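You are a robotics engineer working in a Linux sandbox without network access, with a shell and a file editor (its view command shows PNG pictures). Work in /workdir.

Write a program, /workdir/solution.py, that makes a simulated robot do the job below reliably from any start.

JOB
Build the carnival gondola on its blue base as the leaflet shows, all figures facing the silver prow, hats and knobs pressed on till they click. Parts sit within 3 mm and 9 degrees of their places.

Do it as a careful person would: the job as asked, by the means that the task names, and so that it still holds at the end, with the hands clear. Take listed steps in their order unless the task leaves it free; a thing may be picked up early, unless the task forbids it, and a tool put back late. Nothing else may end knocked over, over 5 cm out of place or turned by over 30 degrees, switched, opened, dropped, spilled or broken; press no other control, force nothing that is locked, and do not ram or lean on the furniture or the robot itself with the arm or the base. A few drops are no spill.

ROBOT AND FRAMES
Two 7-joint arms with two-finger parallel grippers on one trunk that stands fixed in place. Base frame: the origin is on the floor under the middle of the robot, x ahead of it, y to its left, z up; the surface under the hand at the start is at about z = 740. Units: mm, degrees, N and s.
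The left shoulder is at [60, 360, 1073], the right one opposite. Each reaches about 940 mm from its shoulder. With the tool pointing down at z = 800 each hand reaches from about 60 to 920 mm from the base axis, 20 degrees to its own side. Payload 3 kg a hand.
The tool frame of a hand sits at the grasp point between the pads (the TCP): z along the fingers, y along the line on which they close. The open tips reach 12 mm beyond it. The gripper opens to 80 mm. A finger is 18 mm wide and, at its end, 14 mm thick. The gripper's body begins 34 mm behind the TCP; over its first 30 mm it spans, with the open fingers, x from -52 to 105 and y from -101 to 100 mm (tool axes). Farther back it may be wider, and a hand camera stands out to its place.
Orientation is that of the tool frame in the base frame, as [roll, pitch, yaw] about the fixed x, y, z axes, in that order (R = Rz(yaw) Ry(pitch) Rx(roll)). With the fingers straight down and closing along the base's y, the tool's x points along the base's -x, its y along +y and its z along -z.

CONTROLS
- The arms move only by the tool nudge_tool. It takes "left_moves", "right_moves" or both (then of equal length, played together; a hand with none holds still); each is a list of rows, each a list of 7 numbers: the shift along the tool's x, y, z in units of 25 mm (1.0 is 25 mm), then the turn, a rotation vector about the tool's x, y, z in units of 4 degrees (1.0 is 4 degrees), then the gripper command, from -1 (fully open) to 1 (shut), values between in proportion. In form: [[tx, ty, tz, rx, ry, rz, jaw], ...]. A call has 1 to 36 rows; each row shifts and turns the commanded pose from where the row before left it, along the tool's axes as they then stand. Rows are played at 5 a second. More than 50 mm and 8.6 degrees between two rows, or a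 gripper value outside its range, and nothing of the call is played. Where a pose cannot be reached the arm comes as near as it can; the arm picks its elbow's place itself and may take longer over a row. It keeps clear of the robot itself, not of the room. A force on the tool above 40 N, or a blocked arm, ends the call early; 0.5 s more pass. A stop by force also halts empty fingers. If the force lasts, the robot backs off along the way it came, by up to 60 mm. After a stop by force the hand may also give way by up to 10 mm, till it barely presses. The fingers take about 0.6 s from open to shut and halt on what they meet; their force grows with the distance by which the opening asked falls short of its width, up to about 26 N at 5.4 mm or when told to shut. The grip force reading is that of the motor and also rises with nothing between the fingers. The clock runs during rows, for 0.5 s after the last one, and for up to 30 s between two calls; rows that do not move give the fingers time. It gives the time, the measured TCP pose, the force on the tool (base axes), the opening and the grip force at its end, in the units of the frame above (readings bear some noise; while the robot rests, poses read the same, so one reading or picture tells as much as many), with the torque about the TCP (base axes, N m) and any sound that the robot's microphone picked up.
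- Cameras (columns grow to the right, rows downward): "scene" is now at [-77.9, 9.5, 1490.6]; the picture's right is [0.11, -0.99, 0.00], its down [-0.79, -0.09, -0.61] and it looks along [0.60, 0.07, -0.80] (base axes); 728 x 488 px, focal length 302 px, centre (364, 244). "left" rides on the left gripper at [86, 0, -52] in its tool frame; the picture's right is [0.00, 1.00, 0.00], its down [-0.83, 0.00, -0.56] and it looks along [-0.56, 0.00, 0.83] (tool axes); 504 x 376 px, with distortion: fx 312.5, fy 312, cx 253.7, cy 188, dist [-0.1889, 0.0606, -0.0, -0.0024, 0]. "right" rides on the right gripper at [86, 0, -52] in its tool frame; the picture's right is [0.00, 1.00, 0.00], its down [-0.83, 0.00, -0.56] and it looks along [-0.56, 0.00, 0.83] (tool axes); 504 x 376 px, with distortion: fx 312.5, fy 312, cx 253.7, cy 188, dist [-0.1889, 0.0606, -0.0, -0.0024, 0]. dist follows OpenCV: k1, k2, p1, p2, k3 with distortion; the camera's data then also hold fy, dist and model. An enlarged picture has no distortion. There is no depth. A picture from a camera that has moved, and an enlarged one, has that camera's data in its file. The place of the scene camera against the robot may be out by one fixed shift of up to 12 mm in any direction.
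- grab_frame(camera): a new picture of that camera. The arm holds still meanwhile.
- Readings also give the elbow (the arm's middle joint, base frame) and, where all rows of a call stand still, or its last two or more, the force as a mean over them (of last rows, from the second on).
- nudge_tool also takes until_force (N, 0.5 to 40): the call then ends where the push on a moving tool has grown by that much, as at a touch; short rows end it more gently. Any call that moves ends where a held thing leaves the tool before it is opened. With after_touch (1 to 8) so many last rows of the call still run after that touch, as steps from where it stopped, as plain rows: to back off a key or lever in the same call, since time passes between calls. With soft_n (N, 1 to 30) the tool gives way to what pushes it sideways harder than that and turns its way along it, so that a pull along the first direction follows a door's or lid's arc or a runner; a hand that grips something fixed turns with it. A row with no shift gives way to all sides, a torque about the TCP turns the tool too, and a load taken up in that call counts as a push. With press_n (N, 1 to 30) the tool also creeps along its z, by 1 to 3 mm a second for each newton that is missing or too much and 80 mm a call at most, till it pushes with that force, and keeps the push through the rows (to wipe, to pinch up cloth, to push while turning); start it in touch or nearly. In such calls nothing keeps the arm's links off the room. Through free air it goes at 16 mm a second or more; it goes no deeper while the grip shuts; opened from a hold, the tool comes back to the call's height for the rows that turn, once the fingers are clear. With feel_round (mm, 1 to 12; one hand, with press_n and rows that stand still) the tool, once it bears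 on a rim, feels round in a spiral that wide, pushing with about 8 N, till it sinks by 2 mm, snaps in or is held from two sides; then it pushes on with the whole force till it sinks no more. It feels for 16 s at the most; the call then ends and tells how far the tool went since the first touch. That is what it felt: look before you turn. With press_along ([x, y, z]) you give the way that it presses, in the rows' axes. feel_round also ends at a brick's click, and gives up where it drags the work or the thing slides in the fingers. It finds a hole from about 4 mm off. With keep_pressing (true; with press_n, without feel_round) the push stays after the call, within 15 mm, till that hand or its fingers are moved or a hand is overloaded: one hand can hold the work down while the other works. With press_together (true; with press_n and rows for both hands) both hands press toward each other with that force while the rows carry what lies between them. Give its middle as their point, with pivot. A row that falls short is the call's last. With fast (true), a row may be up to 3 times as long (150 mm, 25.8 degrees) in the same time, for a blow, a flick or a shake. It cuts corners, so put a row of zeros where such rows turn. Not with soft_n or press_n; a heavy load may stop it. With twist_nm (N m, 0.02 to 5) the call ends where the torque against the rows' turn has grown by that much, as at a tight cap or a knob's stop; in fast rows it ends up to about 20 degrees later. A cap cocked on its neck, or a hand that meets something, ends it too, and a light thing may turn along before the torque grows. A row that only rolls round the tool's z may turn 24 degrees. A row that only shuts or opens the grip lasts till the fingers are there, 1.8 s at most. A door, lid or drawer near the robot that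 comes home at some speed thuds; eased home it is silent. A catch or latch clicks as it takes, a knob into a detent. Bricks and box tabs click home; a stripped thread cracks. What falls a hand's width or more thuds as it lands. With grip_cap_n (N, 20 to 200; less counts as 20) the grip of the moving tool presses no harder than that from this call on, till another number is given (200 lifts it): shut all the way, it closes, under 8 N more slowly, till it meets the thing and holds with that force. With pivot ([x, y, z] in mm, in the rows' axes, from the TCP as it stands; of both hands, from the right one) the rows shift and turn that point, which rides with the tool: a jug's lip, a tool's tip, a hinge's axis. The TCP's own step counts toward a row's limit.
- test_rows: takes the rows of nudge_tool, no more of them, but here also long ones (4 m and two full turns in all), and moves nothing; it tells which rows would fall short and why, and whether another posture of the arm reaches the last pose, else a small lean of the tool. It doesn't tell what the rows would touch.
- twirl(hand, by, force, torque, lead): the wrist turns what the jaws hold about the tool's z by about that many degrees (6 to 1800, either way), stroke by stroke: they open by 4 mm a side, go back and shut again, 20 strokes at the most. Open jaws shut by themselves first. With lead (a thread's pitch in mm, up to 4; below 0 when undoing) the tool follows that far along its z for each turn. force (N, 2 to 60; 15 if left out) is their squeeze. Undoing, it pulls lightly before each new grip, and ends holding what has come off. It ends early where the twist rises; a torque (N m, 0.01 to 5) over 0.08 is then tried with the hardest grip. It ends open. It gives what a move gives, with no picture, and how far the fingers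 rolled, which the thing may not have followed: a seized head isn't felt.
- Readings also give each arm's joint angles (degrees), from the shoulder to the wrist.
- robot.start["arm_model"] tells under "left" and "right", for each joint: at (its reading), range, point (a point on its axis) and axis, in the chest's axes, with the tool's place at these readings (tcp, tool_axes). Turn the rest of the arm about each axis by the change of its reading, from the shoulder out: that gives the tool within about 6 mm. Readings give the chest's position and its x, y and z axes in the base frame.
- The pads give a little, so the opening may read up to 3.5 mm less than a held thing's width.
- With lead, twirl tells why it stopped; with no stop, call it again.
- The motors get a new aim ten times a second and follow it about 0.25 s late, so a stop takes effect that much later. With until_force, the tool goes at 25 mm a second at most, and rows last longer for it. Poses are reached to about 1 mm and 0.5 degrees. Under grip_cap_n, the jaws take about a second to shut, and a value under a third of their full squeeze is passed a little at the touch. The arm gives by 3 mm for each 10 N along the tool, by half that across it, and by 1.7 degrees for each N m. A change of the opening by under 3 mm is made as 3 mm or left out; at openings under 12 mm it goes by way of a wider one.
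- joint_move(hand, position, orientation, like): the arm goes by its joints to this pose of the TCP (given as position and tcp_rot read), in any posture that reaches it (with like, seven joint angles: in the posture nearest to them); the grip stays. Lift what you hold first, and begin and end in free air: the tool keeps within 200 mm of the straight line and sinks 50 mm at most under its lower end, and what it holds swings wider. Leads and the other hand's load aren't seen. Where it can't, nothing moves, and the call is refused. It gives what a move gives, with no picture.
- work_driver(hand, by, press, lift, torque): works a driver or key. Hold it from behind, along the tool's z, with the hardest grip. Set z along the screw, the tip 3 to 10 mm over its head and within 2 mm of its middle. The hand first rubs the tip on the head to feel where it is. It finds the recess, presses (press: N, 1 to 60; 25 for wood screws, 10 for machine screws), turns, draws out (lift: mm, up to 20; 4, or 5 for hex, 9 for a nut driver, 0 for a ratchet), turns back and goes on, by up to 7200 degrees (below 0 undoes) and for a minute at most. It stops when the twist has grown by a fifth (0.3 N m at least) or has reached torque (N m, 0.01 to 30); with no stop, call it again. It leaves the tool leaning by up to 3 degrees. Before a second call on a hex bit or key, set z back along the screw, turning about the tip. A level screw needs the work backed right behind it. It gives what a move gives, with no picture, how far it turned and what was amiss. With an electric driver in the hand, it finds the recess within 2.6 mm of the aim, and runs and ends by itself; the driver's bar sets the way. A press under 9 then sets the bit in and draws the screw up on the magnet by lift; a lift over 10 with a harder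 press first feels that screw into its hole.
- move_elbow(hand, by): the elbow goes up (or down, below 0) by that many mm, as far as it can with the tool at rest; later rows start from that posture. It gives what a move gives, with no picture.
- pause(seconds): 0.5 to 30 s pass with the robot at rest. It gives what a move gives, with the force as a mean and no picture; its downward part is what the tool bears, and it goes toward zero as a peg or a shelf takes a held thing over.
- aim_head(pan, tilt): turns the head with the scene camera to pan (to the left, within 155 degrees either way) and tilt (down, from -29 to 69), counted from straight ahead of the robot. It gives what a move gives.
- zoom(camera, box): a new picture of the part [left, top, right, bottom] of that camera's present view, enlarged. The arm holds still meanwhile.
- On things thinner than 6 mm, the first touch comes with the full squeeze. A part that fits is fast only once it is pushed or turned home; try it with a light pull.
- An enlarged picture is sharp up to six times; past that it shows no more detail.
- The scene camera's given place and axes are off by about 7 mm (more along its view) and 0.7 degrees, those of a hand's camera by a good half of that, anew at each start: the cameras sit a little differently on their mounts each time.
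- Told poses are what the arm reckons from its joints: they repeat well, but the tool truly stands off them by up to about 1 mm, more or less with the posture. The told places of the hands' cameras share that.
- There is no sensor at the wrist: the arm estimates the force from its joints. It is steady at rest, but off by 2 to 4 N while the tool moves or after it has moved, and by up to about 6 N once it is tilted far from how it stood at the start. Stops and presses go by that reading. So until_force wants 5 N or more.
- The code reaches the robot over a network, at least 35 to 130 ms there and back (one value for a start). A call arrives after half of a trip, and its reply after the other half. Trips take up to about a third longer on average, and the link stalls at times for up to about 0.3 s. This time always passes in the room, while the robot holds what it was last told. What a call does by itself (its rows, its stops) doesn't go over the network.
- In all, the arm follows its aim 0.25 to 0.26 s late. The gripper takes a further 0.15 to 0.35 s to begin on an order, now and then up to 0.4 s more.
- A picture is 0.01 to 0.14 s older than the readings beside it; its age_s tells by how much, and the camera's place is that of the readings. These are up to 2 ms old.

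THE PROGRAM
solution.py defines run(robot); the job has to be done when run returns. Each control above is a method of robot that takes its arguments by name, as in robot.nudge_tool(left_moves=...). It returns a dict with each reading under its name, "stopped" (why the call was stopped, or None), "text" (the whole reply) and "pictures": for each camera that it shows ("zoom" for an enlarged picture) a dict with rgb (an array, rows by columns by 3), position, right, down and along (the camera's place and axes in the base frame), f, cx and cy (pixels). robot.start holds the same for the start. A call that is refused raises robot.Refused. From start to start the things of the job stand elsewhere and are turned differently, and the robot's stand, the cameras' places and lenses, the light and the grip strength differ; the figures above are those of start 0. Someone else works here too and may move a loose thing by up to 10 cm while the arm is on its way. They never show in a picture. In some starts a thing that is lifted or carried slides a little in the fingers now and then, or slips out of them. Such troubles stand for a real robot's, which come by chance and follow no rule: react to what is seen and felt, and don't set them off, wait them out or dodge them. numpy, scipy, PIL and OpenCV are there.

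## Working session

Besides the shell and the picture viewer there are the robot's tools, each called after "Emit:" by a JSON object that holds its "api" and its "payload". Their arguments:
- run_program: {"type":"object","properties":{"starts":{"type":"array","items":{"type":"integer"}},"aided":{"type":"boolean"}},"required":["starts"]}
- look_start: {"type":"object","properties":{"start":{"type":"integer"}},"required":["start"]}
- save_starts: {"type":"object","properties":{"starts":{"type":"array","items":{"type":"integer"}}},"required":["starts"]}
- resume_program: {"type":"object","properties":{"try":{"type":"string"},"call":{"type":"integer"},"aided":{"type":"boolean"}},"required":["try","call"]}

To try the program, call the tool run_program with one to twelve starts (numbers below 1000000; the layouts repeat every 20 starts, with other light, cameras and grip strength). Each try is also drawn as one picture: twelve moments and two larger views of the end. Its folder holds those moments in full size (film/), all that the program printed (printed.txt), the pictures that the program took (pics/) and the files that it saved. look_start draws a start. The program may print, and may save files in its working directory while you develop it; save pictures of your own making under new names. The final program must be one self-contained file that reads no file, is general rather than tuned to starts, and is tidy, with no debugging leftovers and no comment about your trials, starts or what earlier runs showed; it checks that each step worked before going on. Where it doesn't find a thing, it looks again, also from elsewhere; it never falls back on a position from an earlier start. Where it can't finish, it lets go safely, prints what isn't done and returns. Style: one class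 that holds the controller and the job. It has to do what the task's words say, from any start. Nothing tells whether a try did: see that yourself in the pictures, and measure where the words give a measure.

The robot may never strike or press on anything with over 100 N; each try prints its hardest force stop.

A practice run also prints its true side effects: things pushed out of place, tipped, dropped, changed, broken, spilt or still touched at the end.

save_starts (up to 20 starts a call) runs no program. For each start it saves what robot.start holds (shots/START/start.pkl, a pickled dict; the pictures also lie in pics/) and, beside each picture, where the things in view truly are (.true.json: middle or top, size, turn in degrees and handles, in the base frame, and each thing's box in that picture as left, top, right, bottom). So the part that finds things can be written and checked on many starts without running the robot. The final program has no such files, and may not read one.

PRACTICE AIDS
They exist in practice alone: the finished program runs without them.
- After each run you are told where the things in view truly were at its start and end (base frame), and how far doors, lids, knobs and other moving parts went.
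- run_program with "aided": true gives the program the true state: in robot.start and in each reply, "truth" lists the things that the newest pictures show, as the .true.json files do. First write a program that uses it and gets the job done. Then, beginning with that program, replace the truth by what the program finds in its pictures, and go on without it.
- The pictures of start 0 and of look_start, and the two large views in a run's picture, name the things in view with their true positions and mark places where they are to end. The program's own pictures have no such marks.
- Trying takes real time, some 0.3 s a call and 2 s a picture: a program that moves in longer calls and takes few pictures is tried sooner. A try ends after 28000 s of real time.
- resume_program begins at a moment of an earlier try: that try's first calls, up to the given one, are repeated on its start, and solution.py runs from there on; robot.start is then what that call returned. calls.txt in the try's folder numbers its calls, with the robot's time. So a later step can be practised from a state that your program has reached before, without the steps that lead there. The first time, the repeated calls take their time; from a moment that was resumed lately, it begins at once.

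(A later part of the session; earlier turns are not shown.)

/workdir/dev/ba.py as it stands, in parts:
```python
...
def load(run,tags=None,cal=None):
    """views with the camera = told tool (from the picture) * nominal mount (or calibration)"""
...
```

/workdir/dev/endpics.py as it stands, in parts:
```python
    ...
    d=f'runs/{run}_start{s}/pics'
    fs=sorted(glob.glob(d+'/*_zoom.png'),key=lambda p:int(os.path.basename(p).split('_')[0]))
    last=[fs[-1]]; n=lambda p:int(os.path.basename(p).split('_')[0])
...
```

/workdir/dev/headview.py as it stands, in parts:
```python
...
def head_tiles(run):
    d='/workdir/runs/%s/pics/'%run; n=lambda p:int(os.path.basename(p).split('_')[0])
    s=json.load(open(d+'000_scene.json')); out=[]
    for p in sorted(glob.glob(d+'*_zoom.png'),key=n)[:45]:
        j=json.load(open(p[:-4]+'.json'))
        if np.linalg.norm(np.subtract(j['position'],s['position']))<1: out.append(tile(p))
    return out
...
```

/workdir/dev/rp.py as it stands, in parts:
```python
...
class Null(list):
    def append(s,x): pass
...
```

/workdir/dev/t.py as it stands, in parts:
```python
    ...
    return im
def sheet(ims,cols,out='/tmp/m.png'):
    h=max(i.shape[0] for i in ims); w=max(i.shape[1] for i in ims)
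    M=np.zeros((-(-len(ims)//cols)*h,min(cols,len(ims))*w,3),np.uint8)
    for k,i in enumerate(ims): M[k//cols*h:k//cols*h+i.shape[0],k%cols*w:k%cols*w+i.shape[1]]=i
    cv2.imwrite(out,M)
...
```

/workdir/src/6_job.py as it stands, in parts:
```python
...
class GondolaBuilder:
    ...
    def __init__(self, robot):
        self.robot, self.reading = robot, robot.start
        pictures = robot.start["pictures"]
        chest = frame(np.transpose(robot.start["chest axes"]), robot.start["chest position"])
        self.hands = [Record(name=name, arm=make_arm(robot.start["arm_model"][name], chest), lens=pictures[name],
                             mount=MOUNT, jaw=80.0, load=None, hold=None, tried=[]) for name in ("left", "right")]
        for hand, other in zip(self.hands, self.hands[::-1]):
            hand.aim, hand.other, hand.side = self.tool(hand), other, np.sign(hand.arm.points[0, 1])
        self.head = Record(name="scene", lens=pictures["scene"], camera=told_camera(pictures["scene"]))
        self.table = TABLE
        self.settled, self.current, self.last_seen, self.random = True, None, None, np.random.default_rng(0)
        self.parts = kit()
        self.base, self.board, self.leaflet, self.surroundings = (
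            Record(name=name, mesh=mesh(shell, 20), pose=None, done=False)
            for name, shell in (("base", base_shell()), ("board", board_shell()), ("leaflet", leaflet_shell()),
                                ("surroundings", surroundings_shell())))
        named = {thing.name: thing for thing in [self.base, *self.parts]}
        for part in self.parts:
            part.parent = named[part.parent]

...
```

View /workdir/runs/035_start267/film.png

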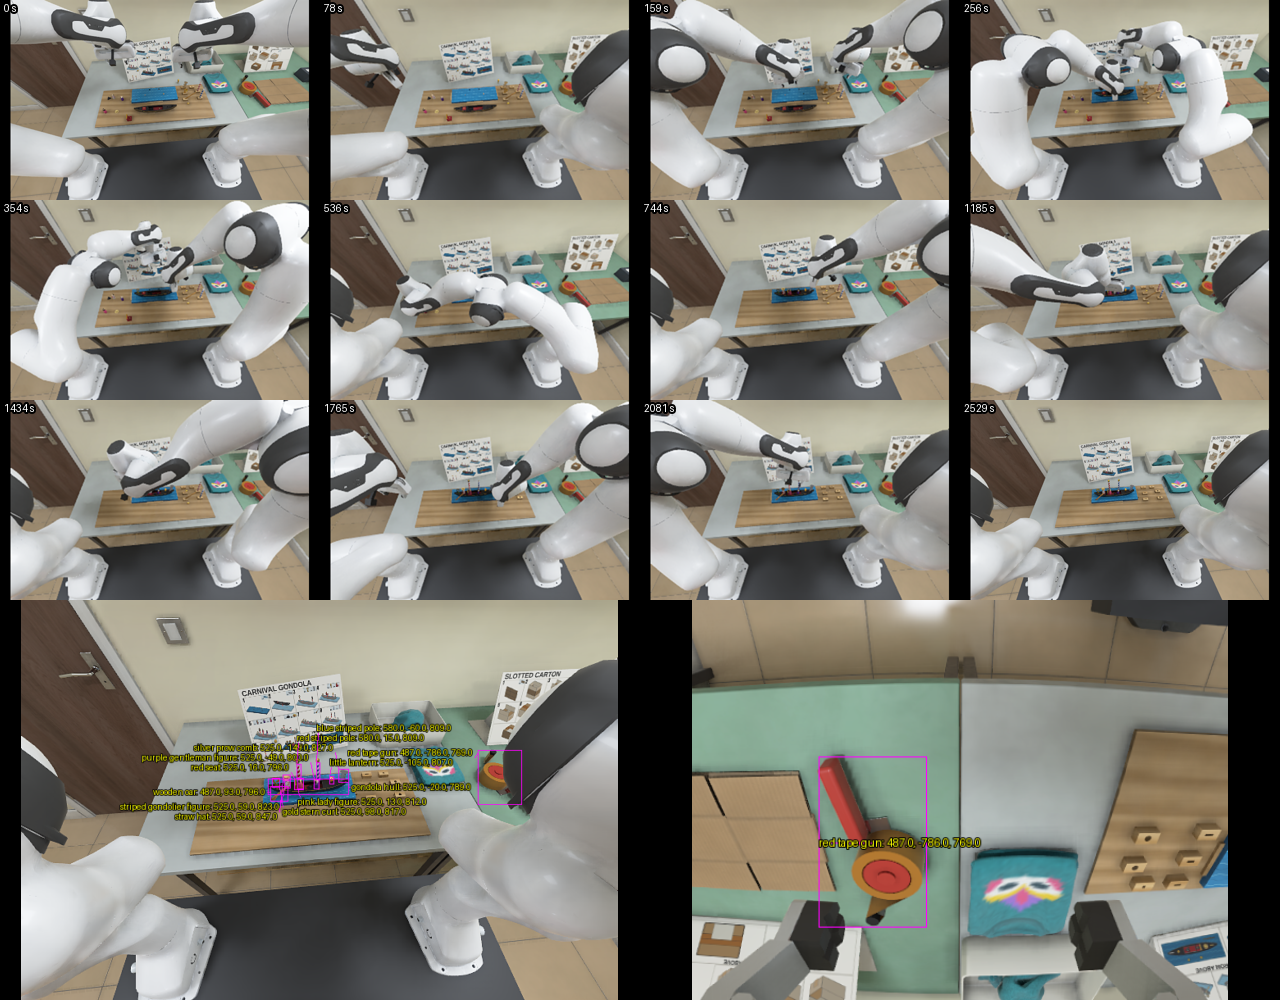

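```bash
cd /workdir && cat > dev/zs.py <<'P'
"""python dev/zs.py RUN a b [cols] [scale]: sheet of the zoom pictures of calls a..b"""
import sys,glob,json,os,cv2,numpy as np
d='/workdir/runs/%s/pics'%sys.argv[1]; a,b=int(sys.argv[2]),int(sys.argv[3]); cols=int(sys.argv[4]) if len(sys.argv)>4 else 5; sc=float(sys.argv[5]) if len(sys.argv)>5 else .7
n=lambda p:int(os.path.basename(p).split('_')[0]); ims=[]
for p in sorted(glob.glob(d+'/*_zoom.png'),key=n):
    if a<=n(p)<=b:
        j=json.load(open(p[:-4]+'.json')); im=cv2.imread(p)
        if im.shape[1]!=504: continue
        if j['down'][2]>0: im=im[::-1,::-1]
        im=cv2.resize(np.clip(im*1.25,0,255).astype(np.uint8),None,fx=sc,fy=sc,interpolation=cv2.INTER_AREA); cv2.putText(im,'%d %s'%(n(p),np.round(j['position']).astype(int)),(3,14),0,.45,(0,255,255),1); ims.append(im)
while len(ims)%cols: ims.append(0*ims[0])
cv2.imwrite('/tmp/m.png',np.vstack([np.hstack(ims[i:i+cols]) for i in range(0,len(ims),cols)]))
P
python dev/zs.py 035_start260 670 752 5 0.72; cp /tmp/m.png /tmp/e1.png; sed -n '440,560p' runs/035_start267/calls.txt | awk '{printf "%s:%s:%s ", $1,$2,substr($4,1,5)} END {print ""}'
```

```text
440:695.1:joint 441:696.5:nudge 442:697.6:pause 443:697.7:zoom 444:700.6:nudge 445:702.2:nudge 446:704.6:nudge 447:706.9:joint 448:708.7:joint 449:710.6:joint 450:712.5:nudge 451:713.6:joint 452:714.9:joint 453:716.1:joint 454:717.6:joint 455:720.4:joint 456:722.1:nudge 457:723.3:pause 458:723.4:zoom 459:726.2:joint 460:727.4:pause 461:727.5:zoom 462:729.9:joint 463:732.0:joint 464:734.0:joint 465:735.2:pause 466:735.3:zoom 467:735.4:zoom 468:735.5:zoom 469:735.6:zoom 470:735.7:zoom 471:735.8:zoom 472:741.0:joint 473:743.7:joint 474:746.2:nudge 475:747.4:pause 476:747.5:zoom 477:750.1:joint 478:752.5:joint 479:754.3:joint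 480:755.5:pause 481:755.6:zoom 482:780.4:joint 483:781.5:pause 484:781.6:zoom 485:814.2:joint 486:815.4:pause 487:815.5:zoom 488:819.7:joint 489:820.9:pause 490:821.0:zoom 491:849.9:joint 492:851.1:pause 493:851.2:zoom 494:883.1:joint 495:885.1:joint 496:886.8:joint 497:888.8:joint 498:890.0:pause 499:890.0:zoom 500:890.1:zoom 501:890.2:zoom 502:890.3:zoom 503:890.5:zoom 504:893.5:zoom 505:896.1:zoom 506:898.8:zoom 507:901.0:zoom 508:902.9:zoom 509:905.8:joint 510:907.0:pause 511:907.1:zoom 512:911.9:joint 513:913.1:pause 514:913.1:zoom 515:940.6:joint 516:941.8:pause 517:941.8:zoom 518:944.5:joint 519:945.7:pause 520:945.8:zoom 521:948.4:joint 522:949.5:pause 523:949.6:zoom 524:955.0:joint 525:956.2:pause 526:956.2:zoom 527:987.6:joint 528:990.8:joint 529:992.0:pause 530:992.1:zoom 531:994.0:joint 532:995.2:pause 533:995.3:zoom 534:997.7:joint 535:998.9:pause 536:999.0:zoom 537:1005.1:joint 538:1006.2:pause 539:1006.3:zoom 540:1034.7:joint 541:1036.9:joint 542:1038.1:pause 543:1038.4:zoom 544:1040.7:joint 545:1042.6:joint 546:1044.5:joint 547:1046.6:joint 548:1047.8:pause 549:1047.9:zoom 550:1050.7:joint 551:1051.9:pause 552:1052.0:zoom 553:1056.1:joint 554:1057.3:pause 555:1057.4:zoom 556:1088.9:joint 557:1090.1:pause 558:1090.1:zoom 559:1092.6:joint 560:1093.8:pause 
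```

View /tmp/e1.png

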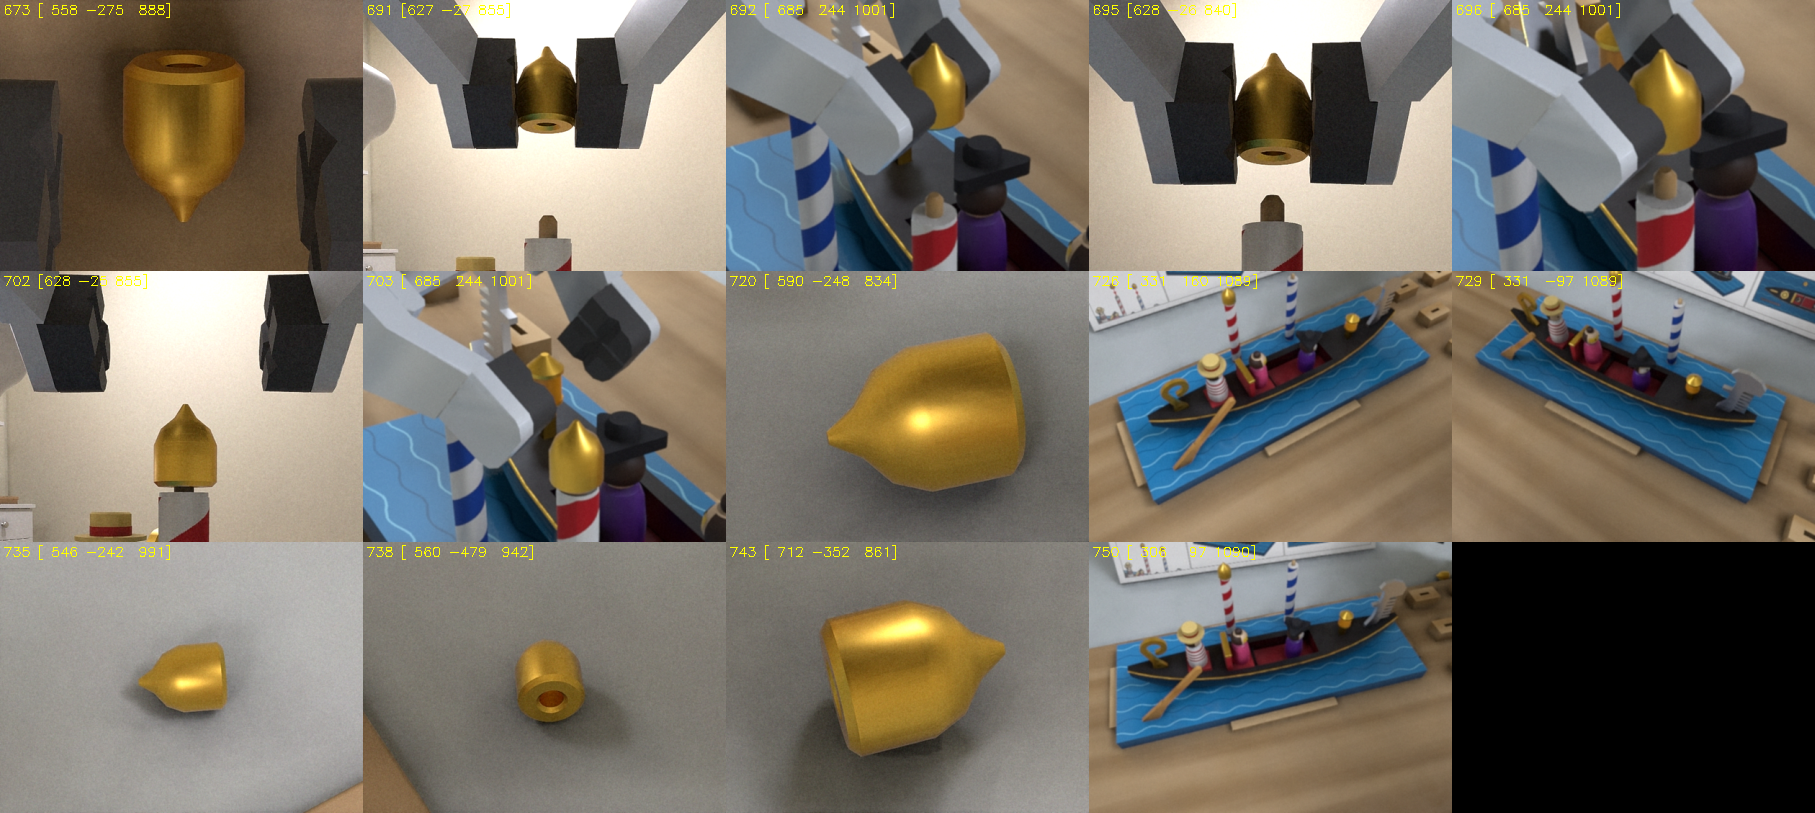

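```bash
cd /workdir && ls && wc -l src/*.py solution.py && ls tries 2>/dev/null | tail -25
```

```text
build.sh
data
dev
mont.py
pics
runs
shots
solution.py
src
src_017
start0
   196 src/1_geom.py
   222 src/2_models.py
   202 src/3_vision.py
   372 src/3b_search.py
   225 src/4_arm.py
  1024 src/6_job.py
  2220 solution.py
  4461 total
```

```bash
cd /workdir && cat src/6_job.py
```

```text
# --------------------------------------------------------------------------------------------- job

# Ways to open the fingers round a part: the cost, the spare width, and the room left round fingers and palm.
OPENINGS = (0, 20, 7, 12), (0.3, 13, 4, 12), (0.8, 26, 2, 7), (1, 8, 2, 4), (2.5, 4, 1, 4)
APART = 150  # how far from a part the hands begin and end when they pass it on


class GondolaBuilder:
    """Drives the arms and cameras, keeps track of the parts, and builds the gondola."""

    def __init__(self, robot):
        self.robot, self.reading = robot, robot.start
        pictures = robot.start["pictures"]
        chest = frame(np.transpose(robot.start["chest axes"]), robot.start["chest position"])
        self.hands = [Record(name=name, arm=make_arm(robot.start["arm_model"][name], chest), lens=pictures[name],
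                             mount=MOUNT, jaw=80.0, load=None, hold=None, tried=[]) for name in ("left", "right")]
        for hand, other in zip(self.hands, self.hands[::-1]):
            hand.aim, hand.other, hand.side = self.tool(hand), other, np.sign(hand.arm.points[0, 1])
        self.head = Record(name="scene", lens=pictures["scene"], camera=told_camera(pictures["scene"]))
        self.table = TABLE
        self.settled, self.current, self.last_seen, self.random = True, None, None, np.random.default_rng(0)
        self.parts = kit()
        self.base, self.board, self.leaflet, self.surroundings = (
            Record(name=name, mesh=mesh(shell, 20), pose=None, done=False)
            for name, shell in (("base", base_shell()), ("board", board_shell()), ("leaflet", leaflet_shell()),
                                ("surroundings", surroundings_shell())))
        named = {thing.name: thing for thing in [self.base, *self.parts]}
        for part in self.parts:
            part.parent = named[part.parent]

    # readings

    def tool(self, hand):
        rotation = Rotation.from_euler("xyz", self.reading[hand.name + "_tcp_rot"], degrees=True)
        return frame(rotation.as_matrix(), self.reading[hand.name + "_position"])

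    def joints(self, hand):
        return np.radians(self.reading[hand.name + "_joint angles"])

    def width(self, hand):
        return self.reading[hand.name + "_width"]

    def gripper(self, *hands):
        """The bodies of the two fingers and of the palm of each hand."""
        bodies = []
        for hand in hands:
            shapes = [(FINGER, pose) for pose in finger_poses(self.width(hand))] + [(PALM, np.eye(4))]
            bodies += [Record(name=(hand.name, k), mesh=shape, pose=self.tool(hand) @ pose)
                       for k, (shape, pose) in enumerate(shapes)]
        return bodies

    def riders(self, carrier):
        """The parts that have been put on a thing, and those on them."""
        children = [part for part in self.parts if part.parent is carrier and part.done]
        return children + [rider for child in children for rider in self.riders(child)]

    def place_riders(self, carrier):
        for rider in self.riders(carrier):
            rider.pose = rider.parent.pose @ rider.seat

    def things(self, *left_out):
        """All that is known to stand on the table."""
        carried = [thing for hand in self.hands if hand.load for thing in (hand.load, *self.riders(hand.load))]
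        names = [thing.name for thing in (*left_out, *carried)]
        return [thing for thing in (self.base, self.board, self.leaflet, *self.parts)
                if thing.pose is not None and thing.name not in names]

    def obstacles(self, *left_out):
        """The relief that the arms keep above on their ways."""
        known = [] if self.surroundings.pose is None else [self.surroundings]
        return relief(self.things(*left_out) + known, 20, self.table + 52)

    # moves

    def note(self, reading):
        self.reading, self.settled = reading, False
        if self.current and any(sound in reading["text"] for sound in ("snap", "click")):
            self.current.clicked = True
        for hand in self.hands:
            part = hand.load
            if part:
                part.pose = self.tool(hand) @ hand.hold
                self.place_riders(part)
                if self.width(hand) < 1.5:
                    hand.load = None
                    self.forget(part)
                    raise RuntimeError(f"the {part.name} slipped out of the fingers")

    def forget(self, part):
        if self.last_seen is None:
            self.last_seen = middle_of(part)
        part.pose, part.measured = None, False

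    def glide(self, hand, *legs, **options):
        """Moves the tool along straight legs, each a goal and the mm for a row. Tells whether it got there."""
        poses = [hand.aim]
        for goal, mm in legs:
            poses += line(poses[-1], goal, mm, min(mm, 6))
        for first in range(0, len(poses) - 1, 36):
            stretch = poses[first:first + 37]
            rows = [[*(inv(a) @ b)[:3, 3] / 25, *np.degrees(turn_between(a, b)) / 4, 1 - hand.jaw / 40]
                    for a, b in zip(stretch, stretch[1:])]
            self.reading = self.robot.nudge_tool(**{hand.name + "_moves": np.array(rows).tolist()}, **options)
            stopped = self.reading["stopped"]
            hand.aim = self.tool(hand) if stopped else stretch[-1]
            self.note(self.reading)
            if stopped:
                return False
        return True

    def set_jaw(self, hand, width):
        if hand.jaw != min(width, 80.0):
            hand.jaw = min(width, 80.0)
            self.glide(hand, (hand.aim, 1), (hand.aim, 1))

    def route(self, hand, goal):
        """The lowest clear way to a place over the goal: its poses, their postures and how it crowds the other arm."""
        arm, start, heights = hand.arm, hand.aim, self.obstacles()
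        points = np.vstack([PALM_PROBES[::5], finger_probes(self.width(hand))[::8]])
        if hand.load:
            points = np.vstack([points, apply(hand.hold, hand.load.mesh.skin[:500])])
        (end,), (awkward,) = postures(arm, [goal])
        if np.isinf(awkward):
            return None
        for most in (headroom(arm, start, self.joints(hand)), np.inf):
            level, limits = min(start[2, 3], goal[2, 3]), (most, headroom(arm, goal, end))
            while level < self.table + 500:
                ends = np.array([shift(z=np.clip(level - pose[2, 3], 0, limit)) @ pose
                                 for pose, limit in zip((start, goal), limits)])
                poses, joints, passed = crossing(arm, ends, [self.joints(hand), end], level, 120 if hand.load else 320)
                short = 18 + np.max([sunk(heights, forward(arm, passed)[0], points), arm_sunk(heights, arm, passed)])
                if short <= 0:
                    room = arm_gaps(arm, passed, hand.other.arm, self.joints(hand.other))
                    crowded = max(min(room[0] - 5, 10) - room.min(), 0)
                    return Record(poses=poses, joints=joints, goal=goal, crowded=crowded)
                level += max(short, 10)
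        return None

    def swing(self, hand, pose, joints):
        """Moves the arm to a pose by its joints, or in a straight line if the robot finds no way for that."""
        angles = Rotation.from_matrix(pose[:3, :3]).as_euler("xyz", degrees=True)
        try:
            self.reading = self.robot.joint_move(hand=hand.name, position=pose[:3, 3].tolist(),
                                                 orientation=angles.tolist(), like=np.degrees(joints).tolist())
        except self.robot.Refused:
            self.glide(hand, (pose, 20))
        else:
            hand.aim = self.tool(hand) if self.reading["stopped"] else pose
            self.note(self.reading)
        if self.reading["stopped"] or gap(self.tool(hand), pose)[0] > 12:
            raise RuntimeError(self.reading["stopped"] or "the arm fell short")

    def follow(self, hand, route):
        """Takes the hand up as far as needed, across by its joints, and down to the goal."""
        if not route:
            raise RuntimeError("no clear way")
        if route.poses[0][2, 3] > hand.aim[2, 3] + 1:
            self.glide(hand, (route.poses[0], 15 if hand.load else 30))
        for pose, joints in zip(route.poses[1:], route.joints[1:]):
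            self.swing(hand, pose, joints)
        if hand.aim[2, 3] > route.goal[2, 3] + 0.1 and not self.glide(hand, (route.goal, 12)):
            raise RuntimeError(self.reading["stopped"])

    def travel(self, hand, goal):
        route = self.route(hand, goal)
        if route and route.crowded and not hand.other.load:
            self.park(hand.other)
            route = self.route(hand, goal)
        self.follow(hand, route)

    def resting_place(self, hand):
        return shift(240, 660 * hand.side, self.table + 340) @ DOWN

    def park(self, hand):
        """Takes a hand aside. If the other one is in its way and can get out better, that one goes first."""
        if gap(hand.aim, self.resting_place(hand))[0] < 5:
            return
        route = self.route(hand, self.resting_place(hand))
        if route and route.crowded and not hand.other.load:
            other_route = self.route(hand.other, self.resting_place(hand.other))
            if other_route and other_route.crowded < route.crowded:
                self.follow(hand.other, other_route)
        self.follow(hand, route)

    # pictures

    def camera(self, eye):
        return eye.camera if eye is self.head else self.tool(eye) @ eye.mount

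    def lens_pixels(self, eye, points):
        """Where points are in the plain picture of a camera."""
        local = apply(inv(self.camera(eye)), points)
        flat = np.clip(local[:, :2] / np.maximum(local[:, 2:], 1), -1.3, 1.3)
        k1, k2 = eye.lens.get("dist", (0, 0))[:2]
        square = (flat ** 2).sum(1, keepdims=True)
        return flat * (1 + k1 * square + k2 * square ** 2) * eye.lens["f"] + [eye.lens["cx"], eye.lens["cy"]]

    def picture(self, eye, points, enlarged=1.0):
        """A view of the points by the head or a hand, joined from several pictures if one is not enlarged enough."""
        if not self.settled:
            self.note(self.robot.pause(seconds=0.6))
            self.settled = True
        size = np.array(eye.lens["rgb"].shape[1::-1])
        pixels = self.lens_pixels(eye, points).clip(0, size)
        low, high = pixels.min(0), pixels.max(0)
        box = np.ceil(size * np.clip(((high - low + 4) / size).max(), 1 / 6, 1 / enlarged))
        counts = np.where(enlarged > 1, 1 + np.ceil((high - low - box).clip(0) / (0.9 * box)), 1).astype(int)
        tiles = []
        for cell in np.ndindex(*counts):
            corner = (low + high - box) / 2 + 0.9 * box * (cell - (counts - 1) / 2)
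            corner = corner.round().clip(0, size - box)
            reply = self.robot.zoom(camera=eye.name, box=np.r_[corner, corner + box].astype(int).tolist())
            tiles.append(reply["pictures"]["zoom"])
        f = tiles[0]["f"]
        starts = np.array([[-tile["cx"] * f / tile["f"], -tile["cy"] * f / tile["f"]] for tile in tiles])
        whole = np.max([start + size * f / tile["f"] for start, tile in zip(starts, tiles)], 0) - starts.min(0)
        rgb = np.zeros((*whole.round().astype(int)[::-1], 3), np.uint8)
        for start, tile in zip(starts - starts.min(0), tiles):
            factor = f / tile["f"]
            cv2.warpAffine(np.asarray(tile["rgb"], np.uint8), np.c_[factor * np.eye(2), start + (factor - 1) / 2],
                           rgb.shape[1::-1], rgb, borderMode=cv2.BORDER_TRANSPARENT)
        grippers = {hand.name: self.gripper(hand) for hand in self.hands}
        scene = [self.base, self.board, self.leaflet, *self.parts, *grippers["left"], *grippers["right"]]
        return make_view(rgb, self.camera(eye), f, -starts.min(0) - 0.5, scene, eye=eye, grippers=grippers)

    def viewpoints(self, hand, target, rises, distances):
        """Clear poses from which the hand's camera looks down on the target at these angles, with their costs."""
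        sight = hand.mount @ turn(x=-8)
        backs = [shift(*-apply(sight, [0, 0, distance])) for distance in distances]
        poses = np.array([shift(*target) @ turn(z=way) @ DOWN @ turn(y=rise - 48) @ back
                          for way in range(0, 360, 15) for rise in rises for back in backs])
        joints, costs = postures(hand.arm, poses)
        heights = self.obstacles()
        costs[np.maximum(sunk(heights, poses, np.r_[PALM_PROBES[::5], finger_probes(80)[::8]]),
                         arm_sunk(heights, hand.arm, joints)) > -22] = np.inf
        room = arm_gaps(hand.arm, joints, hand.other.arm, self.joints(hand.other))
        costs[room < 25] += np.inf if hand.other.load else 1.0
        costs += 0.1 * np.abs(joints - self.joints(hand)).max(1)
        return [(cost + repeats(hand, pose), pose) for cost, pose in zip(costs, poses) if np.isfinite(cost)]

    def take_stand(self, hands, target, rises, distances, drawback):
        """Takes one of the hands to where its camera has the least drawback, and returns that hand."""
        stands = [(cost + drawback((pose @ hand.mount)[:3, 3]), hand, pose)
                  for hand in hands for cost, pose in self.viewpoints(hand, target, rises, distances)]
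        for _, hand, pose in sorted(stands, key=lambda stand: stand[0])[:25]:
            route = self.route(hand, pose)
            if route and not (route.crowded and hand.other.load):
                hand.tried.append(pose)
                self.travel(hand, pose)
                self.set_jaw(hand, 80)
                return hand
        raise RuntimeError("no place to look from")

    # getting ready

    def calibrate(self, hand):
        """Finds where the camera sits on the hand from pictures of the fingers."""
        def finger_views(width, groups, margin):
            self.set_jaw(hand, width)
            fingers = self.gripper(hand)
            return [self.picture(hand, np.vstack([around(fingers[k], margin) for k in group])) for group in groups]

        def adjust(views, slack, reaches):
            fit(views, [], [(views, slack)], lambda view: view.grippers[hand.name][:2], reaches)
            hand.mount = inv(self.tool(hand)) @ views[0].camera

        view, = finger_views(30, [(0, 1)], 14)
        shell = sum((placed(pose, finger_shell()) for pose in finger_poses(self.width(hand))), [])
        view.scene, tool, axes = [], self.tool(hand), view.camera[:3, :3]
        poses = [shift(*depth * axes[:, 2]) @ tool for depth in range(-18, 19, 3)]
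        _, pose = seek([view], Record(name="fingers", mesh=mesh(shell)), poses, grid(0.7, 18, 18, 0) @ axes.T, 1.5)[0]
        view.camera = tool @ inv(pose) @ view.camera
        adjust([view], leeway(3, 0.2), (2, 1.5, 1, 0.6, 0.4))
        views = finger_views(4, [(0, 1)], 1) + finger_views(42, [(0,), (1,)], 1) + finger_views(80, [(0,), (1,)], 1)
        adjust(views, leeway(2, 0.5), (1, 0.7, 0.5, 0.3, 0.2, 0.15, 0.15))
        return np.mean([max(edge_match(view, finger) for finger in view.grippers[hand.name][:2]) for view in views])
< truncated lines 277-744 >
...] for b in (part, *parents)]).ravel(), "moved", pv(inv(before) @ part.pose), "drift", apply(eyes[-1].drift, tool[:3, 3]) - tool[:3, 3],  #D
              *(x for parent in parents for x in ("rel", pv(inv(nearest_spin(part, parent.pose @ part.seat, part.pose)) @ part.pose), "par", pv(inv(part.parent.pose @ part.seat) @ parent.pose @ part.seat))))  #D
        SHOW(views, [part, *parents] + fingers, "%.2f" % likeness(wide, part, part.pose))  #D
        if stands and any(max(edge_match(view, parent) for view in views) < 0.35 for parent in parents):
            part.parent.done, part.parent.measured = part.parent is self.base, False
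            raise RuntimeError(f"the {part.parent.name} is not where it was")
        return likeness(wide, part, part.pose)

    def insert(self, part, plan):
        """Lowers a held part onto its seat under both cameras, lets go, and looks whether it sits there."""
        hand, parent = plan.hand, body_at(part.parent, part.parent.pose)

        def above(height):
            goal = nearest_spin(part, parent.pose @ part.seat, plan.goal)
            return goal @ shift(z=height) @ inv(hand.hold)

        def still_to_go():
            return (inv(parent.pose @ part.seat) @ part.pose)[2, 3]

        self.travel(hand, above(part.depth + 20))
        for _ in range(6):
            eyes = self.watch(hand, part, plan.goal)
            if self.size_up(eyes, part, 9, parent) < FAINTLY:
                raise RuntimeError(f"the {part.name} does not sit in the fingers as it should")
            self.glide(hand, (above(part.depth + 14), 3), (above(part.depth + 7), 2), until_force=10)
            self.size_up(eyes, part, 4, parent)
            parent.pose = BIAS(_) @ parent.pose  #D
            self.glide(hand, (above(part.depth + 3), 1), (above(-0.5), 1), until_force=9)
            print("   in", round(still_to_go(), 2), pv(inv(above(0)) @ self.tool(hand)), self.reading[hand.name + "_wrist_force"])  #D
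            if still_to_go() < 3.2:
                break
            self.glide(hand, (above(part.depth + 16), 3))
            parent.pose = part.parent.pose
        else:
            raise RuntimeError(f"the {part.name} does not go in")
        self.release(hand, plan.release, UP)
        part.pose = nearest_spin(part, parent.pose @ part.seat, part.pose)
        part.seated = self.size_up(eyes, part, 4, parent) > FAIRLY and is_seated(part, parent)
        print("   DONE" if part.seated else "   NOT DONE", part.name, "%.2f %.1f" % offset_from(part, part.pose, parent.pose @ part.seat), "t", self.reading["t"])  #D

    def press(self, part):
        """Presses on top of a part with a fingertip, harder each time, till it clicks."""
        top, reliefs = apply(part.pose, part.mesh.corners[:, 2].max() * UP), self.reliefs(part, part.parent)
        tools = [shift(*top) @ turn(z=way) @ DOWN @ shift(0, -5.5, -12) for way in range(0, 360, 15)]
        cramp = (8 + sunk(reliefs[7], tools, np.r_[PALM_PROBES, finger_probes(0)])).clip(0)
        options = [(-cost - sum(gap(hand.aim, tool)) / 100, hand, tool)
                   for hand in self.hands for cost, tool in zip(cramp + self.effort(hand, tools, reliefs), tools)]
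        _, hand, tool = best(options)
        part.measured = False
        self.travel(hand, shift(z=18) @ tool)
        self.set_jaw(hand, 0)
        self.glide(hand, (shift(z=4) @ tool, 3), (shift(z=-0.5) @ tool, 1), until_force=8)
        print("   touch", hand.name, pv(inv(tool) @ self.tool(hand)), self.reading[hand.name + "_wrist_force"])  #D
        for force in (12, 19, 25, 30):
            x, y, z = (inv(self.tool(hand)) @ tool)[:3, 3]
            if not part.clicked and z > -4:
                rows = [[x / 125, y / 125, 0, 0, 0, 0, 1]] * 5
                self.note(self.robot.nudge_tool(**{hand.name + "_moves": rows}, press_n=force))
                print("   press", force, part.clicked, pv(inv(tool) @ self.tool(hand)), self.reading[hand.name + "_wrist_force"])  #D
        hand.aim = self.tool(hand)
        self.withdraw(hand, UP, (4, 1), (28, 6))

    def release(self, hand, opening, way):
        hand.load = None
        self.set_jaw(hand, opening)
        self.withdraw(hand, way, (10, 2.5), (28, 6))

    def set_down(self, part, plan):
        hand, tool = plan.hand, plan.goal @ inv(plan.hand.hold)
        self.travel(hand, shift(z=25) @ tool)
        self.glide(hand, (shift(z=6) @ tool, 3), (shift(z=-2) @ tool, 1), until_force=6)
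        self.release(hand, plan.release, UP)
        part.measured = False

    def let_go(self, hand):
        """Sets down what the hand holds at a free place."""
        part = hand.load
        if part:
            goals = np.vstack([self.set_aside(part, pose) for pose in (part.pose, DOWN @ hand.hold)])
            reliefs, opening = self.reliefs(), min(round(self.width(hand)) + SPARE, 80)
            rises = (4 + sunk(reliefs[7], goals @ inv(hand.hold), np.r_[PALM_PROBES, finger_probes(opening)])).clip(0)
            goals[:, 2, 3] += rises
            costs = self.effort(hand, goals @ inv(hand.hold), reliefs) + rises / 5
            self.set_down(part, Record(hand=hand, goal=goals[costs.argmin()], release=opening))

    def choose(self, part):
        """The plan and the action for the next move of a part. It may change roles with one that is just like it.

        A detour that has been taken twice gives way to the other one."""
        twins = [other for other in self.parts if other.measured and not other.done and alike(other.mesh, part.mesh)]
        detours = sorted([(self.plan_haul, self.set_down), (self.plan_handover, self.hand_over)],
                         key=lambda detour: part.moves.count(detour[0].__name__) // 2)
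        for planner, action in ((self.plan_direct, self.insert), (self.plan_upright, self.set_down), *detours,
                                (self.plan_clear, self.set_down)):
            for twin in twins:
                part.pose, part.views, twin.pose, twin.views = twin.pose, twin.views, part.pose, part.views
                plan = planner(part)
                if plan:
                    part.moves.append(planner.__name__)
                    print("PLAN", part.name, planner.__name__[5:], plan.hand.name, round(plan.cost, 2), plan.opening, plan.release, "tilts",  #D
                          [round(angle((pose @ inv(plan.hold))[:3, 2], -UP)) for pose in (part.pose, plan.goal)], "call", self.robot.n)  #D
                    return plan, action
        part.measured = False
        raise RuntimeError(f"there is no way to grip the {part.name}")

    def add(self, part):
        """Takes a part to its seat, or to where it can be gripped for that."""
        for hand in self.hands:
            self.let_go(hand)
        self.current = part
        self.locate([part])
        self.place_riders(part)
        part.seated = is_seated(part, part.parent)
        if not part.seated:
            plan, action = self.choose(part)
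            self.pick(part, plan)
            action(part, plan)
        if part.seated and part.clicks and not part.clicked:
            self.press(part)
        part.done = part.seated and (part.clicked or not part.clicks)

    def side_views(self, points, enlarged):
        """Views of points on the base from over its two near corners."""
        middle = apply(self.base.pose, [0, 20, 65])
        for side in (-1, 1):
            sight = self.base.pose[:3, :3] @ [0.45 * side, -1, 1]
            hand = self.take_stand(self.hands, middle, (35, 45, 55), (360,), lambda eye: angle(eye - middle, sight) / 5)
            yield self.picture(hand, points, enlarged)

    def check_base(self):
        """Looks whether the base has been pushed. If so, all that stands on its board has gone along."""
        for hand in self.hands:
            self.let_go(hand)
        before, pose = self.base.pose, self.measure_base(list(self.side_views(around(self.base, 20), 1.0)))
        pose[2, 3] = before[2, 3]
        if np.any(np.greater(gap(before, pose), (2.5, 0.8))):
            carried = [part for part in self.parts
                       if part.pose is not None and height_at(self.ground(part), middle_of(part)) > self.table + 5]
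            self.set_base(pose)
            for part in carried:
                part.pose, part.measured = self.base.pose @ inv(before) @ part.pose, False
            print("   BASE MOVED", gap(before, pose))  #D

    def review(self):
        """Looks the gondola over from two sides. A part that is not to be seen on it no longer counts as done."""
        views = list(self.side_views(apply(self.base.pose, np.r_[oblong(320, 110, 0), oblong(320, 110, 115)]), 2.5))
        for part in reversed(self.parts):
            if part.done and not any(other.done for other in self.parts if other.parent is part):
                rankings = [seek([view], part, [part.pose], grid(1, 4, 4, 1), density_for(part)) for view in views]
                scores = [best(fitted([view], part, ranked, 1))[0] for view, ranked in zip(views, rankings)]
                print("   review", part.name, np.array(scores))  #D
                part.done, part.measured = max(scores) > FAIRLY, False
        SHOW(views, [part for part in self.parts if part.done] + [self.base])  #D

    def attempt(self, step, *arguments):
        """Takes a step and tells whether it went without trouble."""
        try:
            step(*arguments)
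        except (RuntimeError, self.robot.Refused) as trouble:
            print("Trouble:", trouble)
            return False
        return True

    def add_all(self):
        """Adds the parts in their order, with several tries for each, and goes back to any that has come off."""
        tries = dict.fromkeys([part.name for part in self.parts], 12)
        while True:
            due = [part for part in self.parts
                   if part.parent.done and not part.done and part.searches < 3 and tries[part.name]]
            if not due:
                break
            if due[0] is not self.current:
                for hand in self.hands:
                    hand.tried = []
            tries[due[0].name] -= 1
            if not self.attempt(self.add, due[0]):
                self.attempt(self.check_base)
        self.current = None
        for hand in self.hands:
            self.attempt(self.let_go, hand)

    def build(self):
        for _ in range(3):
            if not self.base.done:
                self.attempt(self.get_ready)
        if self.base.done:
            self.attempt(self.locate, self.parts)
            self.add_all()
            self.attempt(self.review)
            self.add_all()
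        for hand in self.hands:
            self.attempt(self.park, hand)
        missing = [part.name for part in self.parts if not part.done]
        print("Not in place: " + ", ".join(missing) if missing else "The gondola is built.")


def is_seated(part, parent):
    """Whether a part is on its seat. Hats and knobs may sway a little with what they sit on."""
    mouth = shift(z=part.depth)
    found, wanted = part.pose @ mouth, nearest_spin(part, parent.pose @ part.seat, part.pose) @ mouth
    sway, lean = (7, 9) if part.clicks else (2.7, 6)
    return np.linalg.norm((found - wanted)[:3, 3] / [sway, sway, 2.7]) < 1 and gap(found, wanted)[1] < lean


def alike(one, other):
    return np.array_equal(one.corners, other.corners) and np.array_equal(one.paints, other.paints)


def repeats(hand, tool):
    """How often a hand has been in about this pose for the present part. A retry should differ."""
    return sum(np.all(np.less(gap(tool, earlier), (25, 20))) for earlier in hand.tried)


def handy(tool, roll):
    """Whether a tool points down well enough and closes level to within so many degrees."""
    return tool[2, 2] < -np.cos(np.radians(68)) and abs(tool[2, 1]) < np.sin(np.radians(roll))


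def slant(tool):
    return (angle(tool[:3, 2], -UP) / 40) ** 2


def fitting_holds(part):
    """Poses of the tool, each with its grip, with which a part can be put on its seat."""
    up = part.pose[2, :3]
    level = np.degrees(np.arctan2(up[1], up[0])) * (abs(up[2]) < 0.996)
    return [(part.pose @ shift(*grip.point) @ turn(z=way) @ DOWN @ turn(y=lean) @ shift(z=-2.6), grip)
            for grip in part.grips for way in grip.ways or level + np.arange(0, 360, 15)
            for lean in np.arange(-grip.lean, grip.lean + 1, 7.5)]


def hauling_holds(part, leans=(0, -20, 20, -40, 40)):
    """Poses of the tool, each with its grip, that take a part from above however it lies; if need be, over a brim."""
    cloud, weight = apply(part.pose, probes(part.mesh, 1.5)), apply(part.pose, part.mesh.skin.mean(0))
    over_brim = cloud[cloud[:, 2] > cloud[:, 2].min() + 2]
    return pinches(part, cloud, weight, leans) or pinches(part, over_brim, weight, leans)


def pinches(part, cloud, weight, leans):
    """Holds on the widest places of a cloud of points, near its weight."""
    holds = []
    for way in range(0, 180, 10):
        axes = shift(*weight) @ turn(z=way)
        points = apply(inv(axes), cloud)
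        for x in grid(6, min(0.7 * part.mesh.radius, 50), 0, 0)[:, 0]:
            between = points[np.abs(points[:, 0] - x) < 8]
            if len(between) < 20:
                continue
            (_, low, bottom), (_, high, top) = between.min(0), between.max(0)
            one, other = (between[np.abs(between[:, 1] - y) < 0.6][:, ::2] for y in (low, high))
            skew = np.linalg.norm(one[:, None] - other, axis=2).min() / (high - low)
            tip = max(min(one[:, 1].mean(), other[:, 1].mean()) - 9, bottom + 1, top - 38)
            slack = min(one[:, 1].max(), other[:, 1].max()) - 2 - tip
            askance = max(abs(one[:, 0].mean() - x), abs(other[:, 0].mean() - x))
            pointed = 10 / (2 + min(np.ptp(one[:, 0]), np.ptp(other[:, 0])))
            if skew < 0.5 and slack > 0:
                pinch = grip(None, round(high - low), None, 0, slack, 8 * skew + abs(x) / 30 + askance / 6 + pointed)
                holds += [(axes @ shift(x, (low + high) / 2, tip) @ turn(z=flip) @ on_tips(lean), pinch)
                          for flip in (0, 180) for lean in leans]
    return holds


@functools.lru_cache
def on_tips(lean):
    """The pose of a leaning tool whose fingertips stand at the origin."""
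    tool = DOWN @ turn(y=lean)
    corners = apply(tool, FINGER.corners)
    lowest = corners[:, 2].min()
    return shift(-corners[corners[:, 2] < lowest + 2, 0].mean(), 0, -lowest) @ tool


def nearest_spin(part, pose, other):
    """Of the poses in which a part looks the same, the one that is least turned from another."""
    between = pose[:3, :3].T @ other[:3, :3]
    way = np.degrees(np.arctan2(between[1, 0] - between[0, 1], between[0, 0] + between[1, 1]))
    step = 360 / part.symmetry
    return pose @ turn(z=way if part.symmetry == ROUND else step * round(way / step))


def run(robot):
    GondolaBuilder(robot).build()
```

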